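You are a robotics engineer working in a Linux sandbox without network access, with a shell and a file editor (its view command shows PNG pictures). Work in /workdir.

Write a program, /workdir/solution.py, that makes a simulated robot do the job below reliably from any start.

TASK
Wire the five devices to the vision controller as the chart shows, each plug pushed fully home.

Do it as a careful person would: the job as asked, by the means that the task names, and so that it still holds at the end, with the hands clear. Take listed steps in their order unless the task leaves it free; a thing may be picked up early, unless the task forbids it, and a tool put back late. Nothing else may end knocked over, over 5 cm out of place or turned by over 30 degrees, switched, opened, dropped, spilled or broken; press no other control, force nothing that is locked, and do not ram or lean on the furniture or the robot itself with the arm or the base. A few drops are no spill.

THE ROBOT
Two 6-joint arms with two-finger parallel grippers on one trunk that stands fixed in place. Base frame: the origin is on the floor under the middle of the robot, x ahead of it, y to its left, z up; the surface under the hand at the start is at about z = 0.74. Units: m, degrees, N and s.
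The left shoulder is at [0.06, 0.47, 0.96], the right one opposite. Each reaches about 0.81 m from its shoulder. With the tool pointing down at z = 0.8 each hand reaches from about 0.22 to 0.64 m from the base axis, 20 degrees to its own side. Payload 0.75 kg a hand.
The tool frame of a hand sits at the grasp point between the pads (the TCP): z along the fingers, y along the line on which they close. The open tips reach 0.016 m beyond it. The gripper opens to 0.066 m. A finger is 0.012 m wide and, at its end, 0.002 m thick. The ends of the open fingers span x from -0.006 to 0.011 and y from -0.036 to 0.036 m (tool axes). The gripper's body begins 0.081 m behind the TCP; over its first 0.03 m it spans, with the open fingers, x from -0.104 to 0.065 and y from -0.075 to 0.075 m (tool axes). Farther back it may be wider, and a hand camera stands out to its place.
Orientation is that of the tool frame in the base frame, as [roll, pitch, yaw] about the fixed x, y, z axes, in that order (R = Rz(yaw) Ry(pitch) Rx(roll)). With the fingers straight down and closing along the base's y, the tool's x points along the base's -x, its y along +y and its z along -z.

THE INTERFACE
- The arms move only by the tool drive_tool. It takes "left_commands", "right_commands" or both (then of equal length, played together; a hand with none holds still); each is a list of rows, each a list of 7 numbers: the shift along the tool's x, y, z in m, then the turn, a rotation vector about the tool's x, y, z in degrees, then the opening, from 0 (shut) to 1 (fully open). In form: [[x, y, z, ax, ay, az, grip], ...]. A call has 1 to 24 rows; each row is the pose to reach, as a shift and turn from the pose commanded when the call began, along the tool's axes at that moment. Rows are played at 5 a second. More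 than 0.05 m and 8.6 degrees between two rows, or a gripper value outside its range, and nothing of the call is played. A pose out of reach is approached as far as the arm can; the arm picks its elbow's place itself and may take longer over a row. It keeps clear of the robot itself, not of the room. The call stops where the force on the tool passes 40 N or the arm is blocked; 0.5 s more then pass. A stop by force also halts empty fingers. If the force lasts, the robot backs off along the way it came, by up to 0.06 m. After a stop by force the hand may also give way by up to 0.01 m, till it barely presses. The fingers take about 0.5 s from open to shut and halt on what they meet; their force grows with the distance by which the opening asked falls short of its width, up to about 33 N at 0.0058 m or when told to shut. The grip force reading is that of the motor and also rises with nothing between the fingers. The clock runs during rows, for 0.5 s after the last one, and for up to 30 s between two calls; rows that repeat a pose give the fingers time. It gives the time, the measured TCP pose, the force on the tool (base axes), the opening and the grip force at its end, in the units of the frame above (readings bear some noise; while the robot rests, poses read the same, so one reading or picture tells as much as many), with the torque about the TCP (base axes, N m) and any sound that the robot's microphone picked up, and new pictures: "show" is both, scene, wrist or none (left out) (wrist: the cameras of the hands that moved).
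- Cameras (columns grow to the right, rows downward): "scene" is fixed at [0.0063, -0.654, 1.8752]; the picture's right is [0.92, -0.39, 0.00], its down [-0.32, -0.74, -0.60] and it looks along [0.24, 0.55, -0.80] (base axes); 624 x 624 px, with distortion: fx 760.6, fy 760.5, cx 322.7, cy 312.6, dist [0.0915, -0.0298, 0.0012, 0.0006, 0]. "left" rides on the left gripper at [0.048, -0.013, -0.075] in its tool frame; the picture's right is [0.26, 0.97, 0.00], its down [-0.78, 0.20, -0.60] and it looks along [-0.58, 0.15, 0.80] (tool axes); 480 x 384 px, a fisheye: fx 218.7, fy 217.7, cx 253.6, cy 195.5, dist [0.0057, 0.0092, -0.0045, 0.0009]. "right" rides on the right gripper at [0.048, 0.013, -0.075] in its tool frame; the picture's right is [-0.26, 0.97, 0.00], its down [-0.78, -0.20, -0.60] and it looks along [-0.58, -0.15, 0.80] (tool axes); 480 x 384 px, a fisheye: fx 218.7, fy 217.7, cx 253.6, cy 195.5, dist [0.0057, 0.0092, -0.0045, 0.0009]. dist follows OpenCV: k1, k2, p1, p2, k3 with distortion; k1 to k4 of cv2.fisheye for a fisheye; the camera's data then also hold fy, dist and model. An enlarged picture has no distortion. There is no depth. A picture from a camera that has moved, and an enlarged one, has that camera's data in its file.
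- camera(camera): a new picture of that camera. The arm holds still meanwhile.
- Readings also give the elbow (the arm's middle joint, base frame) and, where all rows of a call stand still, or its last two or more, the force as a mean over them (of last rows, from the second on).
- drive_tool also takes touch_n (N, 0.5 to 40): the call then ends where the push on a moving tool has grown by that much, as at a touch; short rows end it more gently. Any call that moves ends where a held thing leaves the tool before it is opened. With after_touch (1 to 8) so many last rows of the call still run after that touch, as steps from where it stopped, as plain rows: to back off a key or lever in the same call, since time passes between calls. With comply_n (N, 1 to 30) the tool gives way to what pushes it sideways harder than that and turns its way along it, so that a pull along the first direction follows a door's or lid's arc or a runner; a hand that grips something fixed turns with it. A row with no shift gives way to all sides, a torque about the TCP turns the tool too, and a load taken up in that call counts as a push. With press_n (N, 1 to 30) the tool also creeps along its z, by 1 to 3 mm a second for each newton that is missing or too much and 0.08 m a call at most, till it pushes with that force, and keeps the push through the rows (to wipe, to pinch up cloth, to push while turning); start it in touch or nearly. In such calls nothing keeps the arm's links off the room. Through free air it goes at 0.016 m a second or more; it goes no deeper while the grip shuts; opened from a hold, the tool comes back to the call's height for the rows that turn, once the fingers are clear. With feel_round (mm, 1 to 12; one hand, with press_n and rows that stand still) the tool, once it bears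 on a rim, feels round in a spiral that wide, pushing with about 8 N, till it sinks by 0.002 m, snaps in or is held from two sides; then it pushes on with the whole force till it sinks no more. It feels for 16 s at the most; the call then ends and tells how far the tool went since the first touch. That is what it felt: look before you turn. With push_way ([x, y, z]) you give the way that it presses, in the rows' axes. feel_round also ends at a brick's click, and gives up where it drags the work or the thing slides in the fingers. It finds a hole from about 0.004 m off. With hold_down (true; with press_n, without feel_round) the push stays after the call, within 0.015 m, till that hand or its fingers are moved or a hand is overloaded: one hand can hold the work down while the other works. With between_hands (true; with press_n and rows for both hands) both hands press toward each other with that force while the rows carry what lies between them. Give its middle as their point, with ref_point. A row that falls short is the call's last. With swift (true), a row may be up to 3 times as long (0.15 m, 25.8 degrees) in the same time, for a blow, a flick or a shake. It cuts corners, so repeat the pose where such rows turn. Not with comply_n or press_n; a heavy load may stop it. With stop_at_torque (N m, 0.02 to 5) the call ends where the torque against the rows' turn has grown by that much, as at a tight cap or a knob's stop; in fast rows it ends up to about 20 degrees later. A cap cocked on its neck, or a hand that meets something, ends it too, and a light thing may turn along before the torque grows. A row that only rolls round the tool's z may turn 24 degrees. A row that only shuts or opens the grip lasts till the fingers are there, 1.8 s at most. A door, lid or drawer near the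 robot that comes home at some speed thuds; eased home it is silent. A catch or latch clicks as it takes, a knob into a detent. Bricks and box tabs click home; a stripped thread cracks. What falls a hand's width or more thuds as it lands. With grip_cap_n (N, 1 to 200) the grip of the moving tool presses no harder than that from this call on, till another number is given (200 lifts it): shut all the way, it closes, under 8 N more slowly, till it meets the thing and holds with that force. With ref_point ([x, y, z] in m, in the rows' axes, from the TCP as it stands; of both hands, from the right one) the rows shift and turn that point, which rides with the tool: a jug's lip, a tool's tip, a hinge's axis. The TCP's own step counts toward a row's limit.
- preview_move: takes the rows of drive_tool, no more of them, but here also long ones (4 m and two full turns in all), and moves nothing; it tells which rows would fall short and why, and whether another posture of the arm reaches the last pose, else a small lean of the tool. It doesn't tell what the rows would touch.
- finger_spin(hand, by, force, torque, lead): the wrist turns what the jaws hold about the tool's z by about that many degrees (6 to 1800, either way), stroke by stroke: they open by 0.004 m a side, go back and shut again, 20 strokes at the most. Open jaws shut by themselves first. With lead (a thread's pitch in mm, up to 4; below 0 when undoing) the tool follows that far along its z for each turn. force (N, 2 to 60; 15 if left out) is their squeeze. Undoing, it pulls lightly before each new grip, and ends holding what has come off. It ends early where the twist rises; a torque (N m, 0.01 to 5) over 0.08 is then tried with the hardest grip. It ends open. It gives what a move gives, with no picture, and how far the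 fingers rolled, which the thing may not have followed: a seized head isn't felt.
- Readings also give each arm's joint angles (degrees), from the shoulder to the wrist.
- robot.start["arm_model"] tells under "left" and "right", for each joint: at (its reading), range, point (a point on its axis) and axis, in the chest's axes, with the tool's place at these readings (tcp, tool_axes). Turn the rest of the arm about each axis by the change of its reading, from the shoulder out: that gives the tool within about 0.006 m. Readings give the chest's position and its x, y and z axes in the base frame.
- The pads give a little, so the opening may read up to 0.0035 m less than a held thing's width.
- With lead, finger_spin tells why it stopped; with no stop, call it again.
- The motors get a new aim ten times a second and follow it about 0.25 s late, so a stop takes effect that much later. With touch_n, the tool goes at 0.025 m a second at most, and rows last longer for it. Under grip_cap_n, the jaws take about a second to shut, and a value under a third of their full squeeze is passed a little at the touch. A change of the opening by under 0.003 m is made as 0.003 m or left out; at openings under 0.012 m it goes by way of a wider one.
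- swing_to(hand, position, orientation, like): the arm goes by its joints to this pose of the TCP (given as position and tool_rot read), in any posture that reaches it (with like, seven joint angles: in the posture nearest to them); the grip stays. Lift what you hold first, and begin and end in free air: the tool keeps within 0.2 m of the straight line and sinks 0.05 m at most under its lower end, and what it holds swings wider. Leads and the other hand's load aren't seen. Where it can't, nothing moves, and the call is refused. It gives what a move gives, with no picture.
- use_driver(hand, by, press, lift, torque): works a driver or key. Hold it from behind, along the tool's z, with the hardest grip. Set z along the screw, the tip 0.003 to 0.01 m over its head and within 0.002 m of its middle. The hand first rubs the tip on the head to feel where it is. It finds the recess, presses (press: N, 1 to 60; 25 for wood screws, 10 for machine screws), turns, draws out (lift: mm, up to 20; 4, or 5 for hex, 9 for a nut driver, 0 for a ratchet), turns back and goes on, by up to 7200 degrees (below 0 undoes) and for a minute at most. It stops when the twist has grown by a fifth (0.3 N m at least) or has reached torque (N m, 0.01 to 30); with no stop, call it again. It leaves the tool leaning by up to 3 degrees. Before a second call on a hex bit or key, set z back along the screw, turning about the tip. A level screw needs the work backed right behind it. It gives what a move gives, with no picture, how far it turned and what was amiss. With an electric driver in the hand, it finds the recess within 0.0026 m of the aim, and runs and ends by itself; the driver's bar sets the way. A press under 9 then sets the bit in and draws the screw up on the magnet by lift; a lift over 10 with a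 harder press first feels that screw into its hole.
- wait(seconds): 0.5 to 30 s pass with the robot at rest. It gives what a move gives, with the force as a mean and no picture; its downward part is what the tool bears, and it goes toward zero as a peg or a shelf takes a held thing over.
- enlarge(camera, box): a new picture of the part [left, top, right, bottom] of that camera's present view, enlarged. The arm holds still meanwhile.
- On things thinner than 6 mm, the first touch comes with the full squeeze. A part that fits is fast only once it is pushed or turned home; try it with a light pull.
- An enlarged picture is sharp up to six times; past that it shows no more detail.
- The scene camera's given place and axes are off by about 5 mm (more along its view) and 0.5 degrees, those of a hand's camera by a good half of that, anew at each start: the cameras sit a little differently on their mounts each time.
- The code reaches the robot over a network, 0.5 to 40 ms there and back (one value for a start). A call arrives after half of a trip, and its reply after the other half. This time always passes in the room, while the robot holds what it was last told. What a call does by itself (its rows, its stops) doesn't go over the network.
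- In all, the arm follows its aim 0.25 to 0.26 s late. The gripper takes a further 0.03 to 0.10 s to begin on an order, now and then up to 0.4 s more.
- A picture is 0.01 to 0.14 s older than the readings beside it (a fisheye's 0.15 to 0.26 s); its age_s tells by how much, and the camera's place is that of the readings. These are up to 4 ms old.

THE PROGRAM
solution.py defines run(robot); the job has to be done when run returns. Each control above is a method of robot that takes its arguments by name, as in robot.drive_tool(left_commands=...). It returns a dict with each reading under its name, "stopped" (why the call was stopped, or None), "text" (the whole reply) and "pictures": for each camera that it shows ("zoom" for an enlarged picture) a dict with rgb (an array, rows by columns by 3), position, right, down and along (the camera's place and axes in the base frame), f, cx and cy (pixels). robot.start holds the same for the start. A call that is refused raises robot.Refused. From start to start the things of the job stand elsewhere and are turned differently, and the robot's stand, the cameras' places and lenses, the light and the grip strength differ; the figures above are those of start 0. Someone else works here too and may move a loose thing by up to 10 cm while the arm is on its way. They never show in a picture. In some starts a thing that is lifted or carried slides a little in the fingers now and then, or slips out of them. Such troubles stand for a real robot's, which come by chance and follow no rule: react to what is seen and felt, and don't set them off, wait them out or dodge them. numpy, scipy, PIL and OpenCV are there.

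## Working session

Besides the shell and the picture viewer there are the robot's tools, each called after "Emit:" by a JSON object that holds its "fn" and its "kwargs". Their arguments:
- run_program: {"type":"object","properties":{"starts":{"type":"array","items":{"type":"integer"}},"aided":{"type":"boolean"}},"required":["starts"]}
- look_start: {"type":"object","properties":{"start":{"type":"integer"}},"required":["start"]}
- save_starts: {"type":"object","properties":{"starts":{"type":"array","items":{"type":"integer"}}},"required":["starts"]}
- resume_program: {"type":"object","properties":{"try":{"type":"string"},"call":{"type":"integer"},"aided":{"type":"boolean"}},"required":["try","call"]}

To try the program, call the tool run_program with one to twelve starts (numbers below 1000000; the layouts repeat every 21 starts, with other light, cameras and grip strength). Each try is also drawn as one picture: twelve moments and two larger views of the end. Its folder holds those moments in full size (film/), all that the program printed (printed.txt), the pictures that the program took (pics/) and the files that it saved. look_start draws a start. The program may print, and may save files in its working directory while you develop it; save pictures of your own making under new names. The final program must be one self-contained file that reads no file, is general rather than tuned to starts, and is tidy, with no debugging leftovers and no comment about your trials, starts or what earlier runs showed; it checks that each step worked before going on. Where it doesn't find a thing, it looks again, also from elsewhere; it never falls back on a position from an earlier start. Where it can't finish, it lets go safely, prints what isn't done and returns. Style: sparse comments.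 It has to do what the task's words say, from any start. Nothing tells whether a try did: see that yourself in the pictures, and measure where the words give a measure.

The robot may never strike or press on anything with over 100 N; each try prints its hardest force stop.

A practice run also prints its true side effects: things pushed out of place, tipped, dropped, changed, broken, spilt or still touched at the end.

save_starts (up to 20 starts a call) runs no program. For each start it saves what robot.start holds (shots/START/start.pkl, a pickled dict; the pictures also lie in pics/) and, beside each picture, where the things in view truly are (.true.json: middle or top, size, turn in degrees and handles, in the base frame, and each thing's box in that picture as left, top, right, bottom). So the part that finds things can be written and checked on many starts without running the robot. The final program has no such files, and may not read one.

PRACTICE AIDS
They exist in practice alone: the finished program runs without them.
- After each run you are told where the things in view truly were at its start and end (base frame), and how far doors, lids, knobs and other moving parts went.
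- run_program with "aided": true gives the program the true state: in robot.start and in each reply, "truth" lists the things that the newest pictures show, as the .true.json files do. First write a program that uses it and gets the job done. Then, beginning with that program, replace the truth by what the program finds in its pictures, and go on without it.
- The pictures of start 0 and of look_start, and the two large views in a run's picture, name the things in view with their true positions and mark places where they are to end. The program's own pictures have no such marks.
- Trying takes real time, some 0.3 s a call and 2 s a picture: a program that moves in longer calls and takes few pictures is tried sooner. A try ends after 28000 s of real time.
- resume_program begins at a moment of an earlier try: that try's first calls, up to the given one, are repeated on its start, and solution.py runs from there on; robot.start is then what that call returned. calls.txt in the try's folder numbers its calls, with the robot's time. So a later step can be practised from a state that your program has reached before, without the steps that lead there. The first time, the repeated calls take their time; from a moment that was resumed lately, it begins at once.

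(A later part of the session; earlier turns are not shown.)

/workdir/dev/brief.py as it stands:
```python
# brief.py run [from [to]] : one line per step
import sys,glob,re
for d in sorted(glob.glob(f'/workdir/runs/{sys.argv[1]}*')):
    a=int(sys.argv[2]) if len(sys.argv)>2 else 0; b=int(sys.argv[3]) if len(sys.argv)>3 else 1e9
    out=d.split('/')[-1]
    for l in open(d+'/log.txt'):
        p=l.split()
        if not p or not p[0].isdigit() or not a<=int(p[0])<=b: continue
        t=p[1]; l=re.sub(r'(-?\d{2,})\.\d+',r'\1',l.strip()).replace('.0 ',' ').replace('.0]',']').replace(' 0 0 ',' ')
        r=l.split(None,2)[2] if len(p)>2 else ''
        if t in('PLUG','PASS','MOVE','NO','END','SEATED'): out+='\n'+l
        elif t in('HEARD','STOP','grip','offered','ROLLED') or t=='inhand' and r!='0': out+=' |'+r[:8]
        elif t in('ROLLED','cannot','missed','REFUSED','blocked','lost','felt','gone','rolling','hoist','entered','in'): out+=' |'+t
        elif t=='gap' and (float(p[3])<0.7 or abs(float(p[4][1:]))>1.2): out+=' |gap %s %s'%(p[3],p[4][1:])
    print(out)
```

Emit:
{"fn": "run_program", "kwargs": {"starts": [20,80,122,58,53,48,57,49,50,60,61,42]}}

```text
start 20: the program ran to its end; ended at 1117 s after 716 calls; force stops 0; side effects: none; picture: runs/031_start20/film.png
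truly, at the start (base frame, m): green lead middle [0.326, -0.185, 0.743]; green plug middle [0.231, -0.025, 0.747], turned 24.0 degrees; green plug middle [0.274, -0.019, 0.747], turned 24.0 degrees; red lead middle [0.444, -0.233, 0.743]; red plug middle [0.354, -0.094, 0.746], turned 35.0 degrees; red plug middle [0.395, -0.079, 0.746], turned 35.0 degrees; yellow lead middle [0.256, 0.206, 0.744]; yellow plug middle [0.204, 0.052, 0.746], turned 167.0 degrees; yellow plug middle [0.247, 0.055, 0.746], turned 169.0 degrees; white lead middle [0.475, 0.262, 0.743]; white plug middle [0.428, 0.132, 0.746], turned 166.0 degrees; white plug middle [0.471, 0.134, 0.746], turned 166.0 degrees; blue lead middle [0.338, 0.145, 0.744]; blue plug middle [0.377, -0.011, 0.746], turned -161.0 degrees; blue plug middle [0.413, 0.013, 0.746], turned -160.0 degrees
truly, at the end (base frame, m): green lead middle [0.344, 0.217, 0.756]; green plug middle [0.503, 0.375, 0.783], turned -90.0 degrees; green plug middle [0.503, 0.066, 0.782], turned -91.0 degrees; red lead middle [0.459, 0.124, 0.76]; red plug middle [0.5, 0.28, 0.782], turned -91.0 degrees; red plug middle [0.5, 0.021, 0.782], turned -89.0 degrees; yellow lead middle [0.452, 0.125, 0.762]; yellow plug middle [0.503, -0.022, 0.782], turned -89.0 degrees; yellow plug middle [0.503, 0.188, 0.782], turned -91.0 degrees; white lead middle [0.373, -0.123, 0.76]; white plug middle [0.501, -0.195, 0.782], turned -91.0 degrees; white plug middle [0.501, -0.066, 0.781], turned -90.0 degrees; blue lead middle [0.356, -0.217, 0.759]; blue plug middle [0.501, -0.33, 0.782], turned -91.0 degrees; blue plug middle [0.501, -0.111, 0.782], turned -89.0 degrees
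All ten plugs are home.

start 80: the program ran to its end; ended at 1000 s after 627 calls; force stops 0; side effects: none; picture: runs/031_start80/film.png
truly, at the start (base frame, m): green lead middle [0.349, -0.229, 0.743]; green plug middle [0.232, -0.084, 0.747], turned 33.0 degrees; green plug middle [0.274, -0.072, 0.747], turned 33.0 degrees; red lead middle [0.472, -0.291, 0.744]; red plug middle [0.434, -0.132, 0.746], turned 20.0 degrees; red plug middle [0.478, -0.129, 0.746], turned 20.0 degrees; yellow lead middle [0.32, 0.139, 0.747]; yellow plug middle [0.222, 0.006, 0.746], turned 154.0 degrees; yellow plug middle [0.268, 0.002, 0.748], turned 150.0 degrees; white lead middle [0.35, 0.153, 0.746]; white plug middle [0.354, 0.013, 0.746], turned -172.0 degrees; white plug middle [0.391, 0.033, 0.746], turned -170.0 degrees; blue lead middle [0.359, 0.225, 0.745]; blue plug middle [0.278, 0.086, 0.747], turned 162.0 degrees; blue plug middle [0.323, 0.078, 0.746], turned 159.0 degrees; wiring chart middle [0.772, -0.074, 0.903], turned -84.0 degrees
truly, at the end (base frame, m): green lead middle [0.407, 0.191, 0.76]; green plug middle [0.503, 0.066, 0.782], turned 89.0 degrees; green plug middle [0.503, 0.375, 0.783], turned -90.0 degrees; red lead middle [0.367, 0.193, 0.755]; red plug middle [0.501, 0.28, 0.782], turned -90.0 degrees; red plug middle [0.5, 0.023, 0.782], turned -93.0 degrees; yellow lead middle [0.462, 0.04, 0.774]; yellow plug middle [0.503, -0.022, 0.781], turned -91.0 degrees; yellow plug middle [0.503, 0.187, 0.782], turned -89.0 degrees; white lead middle [0.442, -0.085, 0.77]; white plug middle [0.501, -0.195, 0.782], turned -91.0 degrees; white plug middle [0.501, -0.066, 0.782], turned 90.0 degrees; blue lead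 middle [0.487, -0.159, 0.776]; blue plug middle [0.501, -0.33, 0.782], turned -89.0 degrees; blue plug middle [0.501, -0.11, 0.783], turned 90.0 degrees
All ten plugs are home.

start 122: the program ran to its end; ended at 3392 s after 2233 calls; force stops 1, the hardest at 40 N; side effects: none; picture: runs/031_start122/film.png
truly, at the start (base frame, m): green lead middle [0.349, -0.229, 0.743]; green plug middle [0.232, -0.084, 0.747], turned 33.0 degrees; green plug middle [0.274, -0.072, 0.747], turned 33.0 degrees; red lead middle [0.472, -0.291, 0.744]; red plug middle [0.434, -0.132, 0.746], turned 20.0 degrees; red plug middle [0.478, -0.129, 0.746], turned 20.0 degrees; yellow lead middle [0.32, 0.139, 0.747]; yellow plug middle [0.222, 0.006, 0.746], turned 154.0 degrees; yellow plug middle [0.268, 0.002, 0.748], turned 150.0 degrees; white lead middle [0.35, 0.153, 0.746]; white plug middle [0.354, 0.013, 0.746], turned -172.0 degrees; white plug middle [0.391, 0.033, 0.746], turned -170.0 degrees; blue lead middle [0.359, 0.225, 0.745]; blue plug middle [0.278, 0.086, 0.747], turned 162.0 degrees; blue plug middle [0.323, 0.078, 0.746], turned 159.0 degrees
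truly, at the end (base frame, m): green lead middle [0.463, 0.194, 0.771]; green plug middle [0.503, 0.065, 0.782], turned 92.0 degrees; green plug middle [0.503, 0.375, 0.782], turned -89.0 degrees; red lead middle [0.44, 0.051, 0.782]; red plug middle [0.5, 0.279, 0.783], turned -87.0 degrees; red plug middle [0.5, 0.021, 0.782], turned -90.0 degrees; yellow lead middle [0.414, 0.008, 0.761]; yellow plug middle [0.502, -0.021, 0.782], turned 87.0 degrees; yellow plug middle [0.502, 0.188, 0.781], turned -91.0 degrees; white lead middle [0.437, -0.108, 0.771]; white plug middle [0.501, -0.194, 0.782], turned 88.0 degrees; white plug middle [0.501, -0.065, 0.782], turned 89.0 degrees; blue lead middle [0.437, -0.171, 0.766]; blue plug middle [0.501, -0.329, 0.782], turned 88.0 degrees; blue plug middle [0.501, -0.11, 0.783], turned -89.0 degrees
All ten plugs are home.

start 58: the program ran to its end; ended at 1119 s after 751 calls; force stops 0; side effects: none; picture: runs/031_start58/film.png
truly, at the start (base frame, m): green lead middle [0.345, -0.221, 0.743]; green plug middle [0.364, -0.073, 0.747], turned 36.0 degrees; green plug middle [0.406, -0.058, 0.747], turned 36.0 degrees; red lead middle [0.379, -0.243, 0.751]; red plug middle [0.39, -0.219, 0.747], turned 29.0 degrees; red plug middle [0.433, -0.209, 0.746], turned 29.0 degrees; yellow lead middle [0.268, 0.206, 0.745]; yellow plug middle [0.205, 0.068, 0.746], turned 171.0 degrees; yellow plug middle [0.249, 0.046, 0.747], turned 170.0 degrees; white lead middle [0.486, 0.172, 0.743]; white plug middle [0.445, 0.046, 0.746], turned 157.0 degrees; white plug middle [0.488, 0.04, 0.746], turned 157.0 degrees; blue lead middle [0.288, 0.174, 0.744]; blue plug middle [0.288, 0.014, 0.746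], turned -176.0 degrees; blue plug middle [0.329, 0.027, 0.746], turned -172.0 degrees
truly, at the end (base frame, m): green lead middle [0.342, 0.034, 0.755]; green plug middle [0.503, 0.066, 0.782], turned -89.0 degrees; green plug middle [0.493, 0.066, 0.747], turned -50.0 degrees; red lead middle [0.427, 0.123, 0.76]; red plug middle [0.5, 0.022, 0.783], turned -91.0 degrees; red plug middle [0.501, 0.279, 0.782], turned -88.0 degrees; yellow lead middle [0.442, 0.057, 0.769]; yellow plug middle [0.503, -0.022, 0.782], turned -91.0 degrees; yellow plug middle [0.502, 0.188, 0.782], turned 94.0 degrees; white lead middle [0.434, -0.066, 0.775]; white plug middle [0.501, -0.194, 0.782], turned -93.0 degrees; white plug middle [0.501, -0.066, 0.781], turned -90.0 degrees; blue lead middle [0.447, -0.144, 0.772]; blue plug middle [0.501, -0.33, 0.782], turned -90.0 degrees; blue plug middle [0.501, -0.109, 0.782], turned -94.0 degrees
Not done: green lead to the device's CAMERA socket

start 53: the program ran to its end; ended at 879 s after 557 calls; force stops 0; side effects: none; picture: runs/031_start53/film.png
truly, at the start (base frame, m): green lead middle [0.263, -0.258, 0.743]; green plug middle [0.188, -0.088, 0.747], turned 17.0 degrees; green plug middle [0.232, -0.086, 0.747], turned 17.0 degrees; red lead middle [0.483, -0.301, 0.743]; red plug middle [0.451, -0.143, 0.746], turned 23.0 degrees; red plug middle [0.494, -0.137, 0.746], turned 23.0 degrees; yellow lead middle [0.338, 0.177, 0.743]; yellow plug middle [0.353, 0.017, 0.746], turned -166.0 degrees; yellow plug middle [0.393, 0.034, 0.746], turned -168.0 degrees; white lead middle [0.342, 0.236, 0.746]; white plug middle [0.404, 0.113, 0.747], turned -144.0 degrees; white plug middle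 [0.435, 0.145, 0.746], turned -145.0 degrees; blue lead middle [0.268, 0.169, 0.744]; blue plug middle [0.237, 0.007, 0.746], turned 176.0 degrees; blue plug middle [0.281, 0.022, 0.746], turned 178.0 degrees
truly, at the end (base frame, m): green lead middle [0.343, 0.218, 0.77]; green plug middle [0.503, 0.375, 0.782], turned -90.0 degrees; green plug middle [0.502, 0.065, 0.782], turned -87.0 degrees; red lead middle [0.463, 0.19, 0.786]; red plug middle [0.5, 0.281, 0.782], turned -92.0 degrees; red plug middle [0.5, 0.022, 0.781], turned 87.0 degrees; yellow lead middle [0.357, 0.089, 0.758]; yellow plug middle [0.503, -0.022, 0.782], turned -91.0 degrees; yellow plug middle [0.503, 0.188, 0.782], turned -90.0 degrees; white lead middle [0.374, -0.119, 0.761]; white plug middle [0.501, -0.195, 0.782], turned -92.0 degrees; white plug middle [0.501, -0.066, 0.782], turned -90.0 degrees; blue lead middle [0.48, -0.16, 0.784]; blue plug middle [0.501, -0.33, 0.783], turned 89.0 degrees; blue plug middle [0.501, -0.111, 0.782], turned -89.0 degrees
All ten plugs are home.

start 48: the program ran to its end; ended at 1093 s after 720 calls; force stops 0; side effects: none; picture: runs/031_start48/film.png
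truly, at the start (base frame, m): green lead middle [0.229, -0.252, 0.743]; green plug middle [0.239, -0.066, 0.747], turned -10.0 degrees; green plug middle [0.279, -0.085, 0.747], turned -10.0 degrees; red lead middle [0.318, -0.237, 0.743]; red plug middle [0.352, -0.069, 0.746], turned -18.0 degrees; red plug middle [0.388, -0.093, 0.746], turned -18.0 degrees; yellow lead middle [0.24, 0.266, 0.743]; yellow plug middle [0.2, 0.109, 0.746], turned 173.0 degrees; yellow plug middle [0.243, 0.115, 0.746], turned 173.0 degrees; white lead middle [0.411, 0.197, 0.744]; white plug middle [0.432, 0.059, 0.746], turned -163.0 degrees; white plug middle [0.468, 0.082, 0.746], turned -163.0 degrees; blue lead middle [0.361, 0.236, 0.743]; blue plug middle [0.306, 0.083, 0.746], turned 168.0 degrees; blue plug middle [0.35, 0.087, 0.746], turned 168.0 degrees
truly, at the end (base frame, m): green lead middle [0.365, 0.167, 0.761]; green plug middle [0.503, 0.375, 0.783], turned -90.0 degrees; green plug middle [0.503, 0.066, 0.782], turned -89.0 degrees; red lead middle [0.413, 0.096, 0.763]; red plug middle [0.501, 0.28, 0.782], turned 91.0 degrees; red plug middle [0.5, 0.021, 0.782], turned -89.0 degrees; yellow lead middle [0.357, 0.089, 0.759]; yellow plug middle [0.503, -0.022, 0.782], turned -90.0 degrees; yellow plug middle [0.503, 0.188, 0.782], turned -90.0 degrees; white lead middle [0.409, -0.069, 0.761]; white plug middle [0.501, -0.195, 0.782], turned -90.0 degrees; white plug middle [0.501, -0.065, 0.782], turned -92.0 degrees; blue lead middle [0.467, -0.208, 0.774]; blue plug middle [0.501, -0.33, 0.782], turned -90.0 degrees; blue plug middle [0.501, -0.111, 0.782], turned 93.0 degrees
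All ten plugs are home.

start 57: the program ran to its end; ended at 1034 s after 706 calls; force stops 2, the hardest at 40 N; side effects: none; picture: runs/031_start57/film.png
truly, at the start (base frame, m): green lead middle [0.254, -0.208, 0.743]; green plug middle [0.263, -0.022, 0.747], turned -8.0 degrees; green plug middle [0.302, -0.041, 0.747], turned -12.0 degrees; red lead middle [0.324, -0.213, 0.744]; red plug middle [0.407, -0.063, 0.746], turned -35.0 degrees; red plug middle [0.434, -0.097, 0.746], turned -36.0 degrees; yellow lead middle [0.319, 0.189, 0.746]; yellow plug middle [0.339, 0.031, 0.746], turned -174.0 degrees; yellow plug middle [0.379, 0.05, 0.746], turned -173.0 degrees; white lead middle [0.399, 0.205, 0.745]; white plug middle [0.427, 0.07, 0.746], turned -160.0 degrees; white plug middle [0.464, 0.093, 0.746], turned -161.0 degrees; blue lead middle [0.369, 0.259, 0.743]; blue plug middle [0.292, 0.115, 0.746], turned 160.0 degrees; blue plug middle [0.334, 0.115, 0.746], turned 163.0 degrees
truly, at the end (base frame, m): green lead middle [0.348, 0.259, 0.755]; green plug middle [0.503, 0.425, 0.783], turned -90.0 degrees; green plug middle [0.503, 0.116, 0.782], turned -89.0 degrees; red lead middle [0.365, 0.157, 0.759]; red plug middle [0.501, 0.33, 0.782], turned -90.0 degrees; red plug middle [0.501, 0.072, 0.782], turned -90.0 degrees; yellow lead middle [0.362, 0.109, 0.761]; yellow plug middle [0.503, 0.028, 0.782], turned -90.0 degrees; yellow plug middle [0.502, 0.238, 0.782], turned -90.0 degrees; white lead middle [0.378, -0.061, 0.764]; white plug middle [0.501, -0.145, 0.782], turned -91.0 degrees; white plug middle [0.501, -0.016, 0.782], turned -89.0 degrees; blue lead middle [0.391, -0.101, 0.763];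 blue plug middle [0.501, -0.28, 0.782], turned -92.0 degrees; blue plug middle [0.501, -0.059, 0.782], turned -92.0 degrees
All ten plugs are home.

start 49: the program ran to its end; ended at 781 s after 511 calls; force stops 0; side effects: none; picture: runs/031_start49/film.png
truly, at the start (base frame, m): green lead middle [0.22, -0.306, 0.743]; green plug middle [0.206, -0.121, 0.747], turned -2.0 degrees; green plug middle [0.247, -0.134, 0.747], turned -2.0 degrees; red lead middle [0.353, -0.178, 0.743]; red plug middle [0.307, -0.013, 0.746], turned 9.0 degrees; red plug middle [0.35, -0.018, 0.746], turned 9.0 degrees; yellow lead middle [0.317, 0.255, 0.743]; yellow plug middle [0.204, 0.138, 0.746], turned 143.0 degrees; yellow plug middle [0.245, 0.123, 0.746], turned 143.0 degrees; white lead middle [0.479, 0.228, 0.743]; white plug middle [0.436, 0.103, 0.746], turned 156.0 degrees; white plug middle [0.479, 0.097, 0.746], turned 156.0 degrees; blue lead middle [0.405, 0.171, 0.744]; blue plug middle [0.396, 0.013, 0.746], turned -174.0 degrees; blue plug middle [0.437, 0.029, 0.746], turned -174.0 degrees
truly, at the end (base frame, m): green lead middle [0.345, 0.202, 0.757]; green plug middle [0.504, 0.375, 0.782], turned -90.0 degrees; green plug middle [0.503, 0.066, 0.782], turned -90.0 degrees; red lead middle [0.391, 0.144, 0.769]; red plug middle [0.5, 0.28, 0.782], turned -89.0 degrees; red plug middle [0.5, 0.022, 0.781], turned -88.0 degrees; yellow lead middle [0.455, 0.111, 0.763]; yellow plug middle [0.502, 0.187, 0.782], turned 92.0 degrees; yellow plug middle [0.503, -0.022, 0.782], turned -90.0 degrees; white lead middle [0.374, -0.14, 0.76]; white plug middle [0.501, -0.195, 0.782], turned -92.0 degrees; white plug middle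 [0.501, -0.067, 0.782], turned -88.0 degrees; blue lead middle [0.483, -0.159, 0.782]; blue plug middle [0.501, -0.11, 0.782], turned -90.0 degrees; blue plug middle [0.501, -0.33, 0.782], turned -91.0 degrees
All ten plugs are home.

start 50: the program ran to its end; ended at 885 s after 568 calls; force stops 0; side effects: none; picture: runs/031_start50/film.png
truly, at the start (base frame, m): green lead middle [0.301, -0.248, 0.744]; green plug middle [0.212, -0.084, 0.747], turned 22.0 degrees; green plug middle [0.257, -0.081, 0.747], turned 22.0 degrees; red lead middle [0.338, -0.311, 0.744]; red plug middle [0.367, -0.147, 0.746], turned -12.0 degrees; red plug middle [0.395, -0.157, 0.746], turned -13.0 degrees; yellow lead middle [0.422, 0.109, 0.743]; yellow plug middle [0.308, -0.007, 0.746], turned 143.0 degrees; yellow plug middle [0.349, -0.023, 0.746], turned 143.0 degrees; white lead middle [0.397, 0.177, 0.745]; white plug middle [0.444, 0.046, 0.746], turned -153.0 degrees; white plug middle [0.474, 0.076, 0.746], turned -150.0 degrees; blue lead middle [0.279, 0.219, 0.743]; blue plug middle [0.283, 0.056, 0.746], turned -173.0 degrees; blue plug middle [0.322, 0.077, 0.746], turned -165.0 degrees
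truly, at the end (base frame, m): green lead middle [0.343, 0.219, 0.756]; green plug middle [0.503, 0.375, 0.782], turned -89.0 degrees; green plug middle [0.503, 0.067, 0.782], turned -91.0 degrees; red lead middle [0.38, 0.083, 0.758]; red plug middle [0.5, 0.279, 0.782], turned -87.0 degrees; red plug middle [0.501, 0.021, 0.782], turned -88.0 degrees; yellow lead middle [0.455, 0.127, 0.758]; yellow plug middle [0.503, -0.022, 0.782], turned -91.0 degrees; yellow plug middle [0.503, 0.188, 0.782], turned -91.0 degrees; white lead middle [0.378, -0.121, 0.76]; white plug middle [0.501, -0.195, 0.782], turned -90.0 degrees; white plug middle [0.501, -0.065, 0.782], turned -92.0 degrees; blue lead middle [0.38, -0.16, 0.762]; blue plug middle [0.501, -0.33, 0.782], turned -91.0 degrees; blue plug middle [0.501, -0.109, 0.782], turned -92.0 degrees
All ten plugs are home.

start 60: the program ran to its end; ended at 1082 s after 699 calls; force stops 0; side effects: none; picture: runs/031_start60/film.png
truly, at the start (base frame, m): green lead middle [0.281, -0.26, 0.744]; green plug middle [0.201, -0.094, 0.747], turned 14.0 degrees; green plug middle [0.244, -0.089, 0.747], turned 15.0 degrees; red lead middle [0.347, -0.271, 0.743]; red plug middle [0.349, -0.099, 0.746], turned -8.0 degrees; red plug middle [0.39, -0.116, 0.746], turned -8.0 degrees; yellow lead middle [0.258, 0.172, 0.743]; yellow plug middle [0.189, 0.025, 0.746], turned 162.0 degrees; yellow plug middle [0.232, 0.024, 0.746], turned 162.0 degrees; white lead middle [0.375, 0.181, 0.745]; white plug middle [0.38, 0.042, 0.746], turned -173.0 degrees; white plug middle [0.417, 0.062, 0.746], turned -170.0 degrees; blue lead middle [0.344, 0.201, 0.743]; blue plug middle [0.28, 0.042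, 0.746], turned 163.0 degrees; blue plug middle [0.317, 0.065, 0.746], turned 160.0 degrees
truly, at the end (base frame, m): green lead middle [0.356, 0.208, 0.758]; green plug middle [0.503, 0.067, 0.782], turned 88.0 degrees; green plug middle [0.503, 0.375, 0.783], turned -91.0 degrees; red lead middle [0.35, 0.16, 0.757]; red plug middle [0.5, 0.28, 0.782], turned -90.0 degrees; red plug middle [0.5, 0.023, 0.783], turned -93.0 degrees; yellow lead middle [0.37, 0.099, 0.766]; yellow plug middle [0.503, -0.022, 0.782], turned 89.0 degrees; yellow plug middle [0.503, 0.188, 0.782], turned -90.0 degrees; white lead middle [0.429, -0.107, 0.764]; white plug middle [0.501, -0.195, 0.782], turned -90.0 degrees; white plug middle [0.501, -0.066, 0.781], turned -89.0 degrees; blue lead middle [0.452, -0.169, 0.772]; blue plug middle [0.501, -0.11, 0.783], turned 91.0 degrees; blue plug middle [0.501, -0.329, 0.782], turned -92.0 degrees
All ten plugs are home.

start 61: the program ran to its end; ended at 1147 s after 754 calls; force stops 0; side effects: none; picture: runs/031_start61/film.png
truly, at the start (base frame, m): green lead middle [0.315, -0.333, 0.743]; green plug middle [0.23, -0.167, 0.747], turned 21.0 degrees; green plug middle [0.274, -0.163, 0.747], turned 21.0 degrees; red lead middle [0.438, -0.339, 0.743]; red plug middle [0.406, -0.171, 0.746], turned 4.0 degrees; red plug middle [0.449, -0.18, 0.746], turned 4.0 degrees; yellow lead middle [0.366, 0.364, 0.743]; yellow plug middle [0.319, 0.209, 0.746], turned 171.0 degrees; yellow plug middle [0.363, 0.214, 0.746], turned 171.0 degrees; white lead middle [0.451, 0.335, 0.743]; white plug middle [0.459, 0.196, 0.746], turned -168.0 degrees; white plug middle [0.498, 0.216, 0.746], turned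 -168.0 degrees; blue lead middle [0.383, 0.092, 0.743]; blue plug middle [0.269, -0.017, 0.746], turned 142.0 degrees; blue plug middle [0.309, -0.034, 0.746], turned 142.0 degrees
truly, at the end (base frame, m): green lead middle [0.367, 0.222, 0.758]; green plug middle [0.503, 0.066, 0.782], turned -90.0 degrees; green plug middle [0.502, 0.375, 0.782], turned -89.0 degrees; red lead middle [0.366, 0.102, 0.758]; red plug middle [0.501, 0.28, 0.782], turned -89.0 degrees; red plug middle [0.5, 0.021, 0.782], turned -88.0 degrees; yellow lead middle [0.357, 0.088, 0.761]; yellow plug middle [0.502, -0.022, 0.782], turned -91.0 degrees; yellow plug middle [0.503, 0.188, 0.782], turned -90.0 degrees; white lead middle [0.375, -0.113, 0.759]; white plug middle [0.501, -0.193, 0.782], turned -95.0 degrees; white plug middle [0.501, -0.066, 0.782], turned -90.0 degrees; blue lead middle [0.419, -0.185, 0.768]; blue plug middle [0.501, -0.329, 0.782], turned -94.0 degrees; blue plug middle [0.501, -0.111, 0.782], turned -86.0 degrees
All ten plugs are home.

start 42: the program ran to its end; ended at 845 s after 579 calls; force stops 0; side effects: none; picture: runs/031_start42/film.png
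truly, at the start (base frame, m): green lead middle [0.24, -0.104, 0.743]; green plug middle [0.185, 0.074, 0.747], turned 11.0 degrees; green plug middle [0.229, 0.07, 0.747], turned 11.0 degrees; red lead middle [0.327, -0.289, 0.743]; red plug middle [0.373, -0.124, 0.746], turned -23.0 degrees; red plug middle [0.408, -0.151, 0.746], turned -23.0 degrees; yellow lead middle [0.264, 0.194, 0.743]; yellow plug middle [0.291, 0.037, 0.746], turned -170.0 degrees; yellow plug middle [0.33, 0.057, 0.746], turned -170.0 degrees; white lead middle [0.38, 0.204, 0.743]; white plug middle [0.381, 0.065, 0.746], turned -143.0 degrees; white plug middle [0.407, 0.1, 0.746], turned -143.0 degrees; blue lead middle [0.353, 0.352, 0.743]; blue plug middle [0.305, 0.197, 0.746], turned 170.0 degrees; blue plug middle [0.348, 0.201, 0.746], turned 170.0 degrees
truly, at the end (base frame, m): green lead middle [0.451, 0.317, 0.798]; green plug middle [0.503, 0.425, 0.783], turned 90.0 degrees; green plug middle [0.503, 0.116, 0.782], turned -91.0 degrees; red lead middle [0.359, 0.166, 0.757]; red plug middle [0.501, 0.33, 0.782], turned -90.0 degrees; red plug middle [0.5, 0.072, 0.782], turned -90.0 degrees; yellow lead middle [0.377, 0.142, 0.757]; yellow plug middle [0.503, 0.238, 0.782], turned -90.0 degrees; yellow plug middle [0.503, 0.029, 0.782], turned -91.0 degrees; white lead middle [0.385, -0.04, 0.76]; white plug middle [0.501, -0.145, 0.782], turned -92.0 degrees; white plug middle [0.501, -0.016, 0.782], turned -91.0 degrees; blue lead middle [0.356, -0.17, 0.759]; blue plug middle [0.501, -0.28, 0.782], turned -90.0 degrees; blue plug middle [0.501, -0.06, 0.782], turned -89.0 degrees
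All ten plugs are home.
```

```bash
cd /workdir; ls; ls runs | tail -20; wc -l src/*.py; python3 dev/brief.py 031_start58 | tail -120
```

```text
build.py
dev
pics
runs
shots
solution.py
src
start0
view
030_start25
030_start27
030_start30
030_start33
030_start34
030_start35
030_start36
030_start59
031_start122
031_start20
031_start42
031_start48
031_start49
031_start50
031_start53
031_start57
031_start58
031_start60
031_start61
031_start80
   161 src/10_geometry.py
    24 src/20_glyphs.py
   159 src/21_face.py
   198 src/30_plugs.py
    50 src/40_space.py
   192 src/50_arm.py
   174 src/60_cell.py
   185 src/65_table.py
   485 src/70_plugging.py
    99 src/75_handover.py
   449 src/80_job.py
  2176 total
031_start58
43 MOVE white left -0.195 [447 36 -110] (0.016, 0) [20 10] to [300 -45 -155] |16
60 PLUG white right -0.195 [303 -53 -130] (0.016, 0) [25 10 -0 0] |17 |snap |felt
94 MOVE white left -0.066 [464 40 2.4] tow 0.065 [10 0] to [375 30 -26] |3.4
111 PLUG white right -0.066 [485 -17 -30] (0.016, 0) [30 10 -0 0] |16 |missed |felt |missed |missed |snap
182 PLUG red right 0.022 [390 -203 120] (0.016, 0) [30 0 15 0] |11 |snap
216 MOVE red right 0.28 [454 -182 60] (0.016, 0) [20 0] to [300 -30 -148] |11
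234 MOVE red right 0.28 [383 -32 100] (0.003, 0) [30 0] to [375 90 88] |11
251 MOVE red right 0.28 [406 7.9 90] (0.016, 0) [30 0] to [375 90 75] |blocked
258 MOVE red right 0.28 [403 -105 85] tow 0.075 [10 0] to [270 -75 31] |blocked
267 MOVE red right 0.28 [403 11 80] (0.016, 0.004) [10 0] to [373 79 66] |13
284 PLUG red left 0.28 [367 52 100] (0.016, 0) [20 -10 0 0] |11 |snap
315 PLUG blue right -0.33 [301 4.1 -80] (0.016, 0) [20 10 -0 0] |20 |entered |gap 0.983 -3.0 |snap
365 PLUG blue right -0.11 [348 -44 -170] (0.016, 0) [20 0 -0 0] |20 |snap |felt |gap 0.696 -0.0
397 PLUG yellow left -0.022 [190 61 -160] (0.021, 0) [30 0 -15 0] |blocked
406 PLUG yellow left -0.022 [191 62 -164] (0.016, 0.004) [30 0 -15 0] |11 |snap
439 MOVE yellow left 0.188 [318 -6.5 140] (0.016, 0.004) [0 0] to [345 120 83] |11
459 PLUG yellow left 0.188 [355 100 70] (0.016, 0.004) [25 0] |11
477 PLUG yellow left 0.188 [366 126 60] (0.016, 0) [25 0] |11 |snap
509 PLUG green left 0.066 [446 -44 40] (0.016, 0) [20 -20 0 0] |14 |snap
545 NO PLAN
557 NO PLAN
569 NO PLAN
581 NO PLAN
593 NO PLAN
605 NO PLAN
617 NO PLAN
629 NO PLAN
641 NO PLAN
653 NO PLAN |gap 0.986 -1.5 |gap 0.915 -2.1
749 SEATED 9 {'green': 30, 'red': 0, 'yellow': 0, 'white': 0, 'blue': 0}
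751 END real 2.5e+03 cpu 199
```

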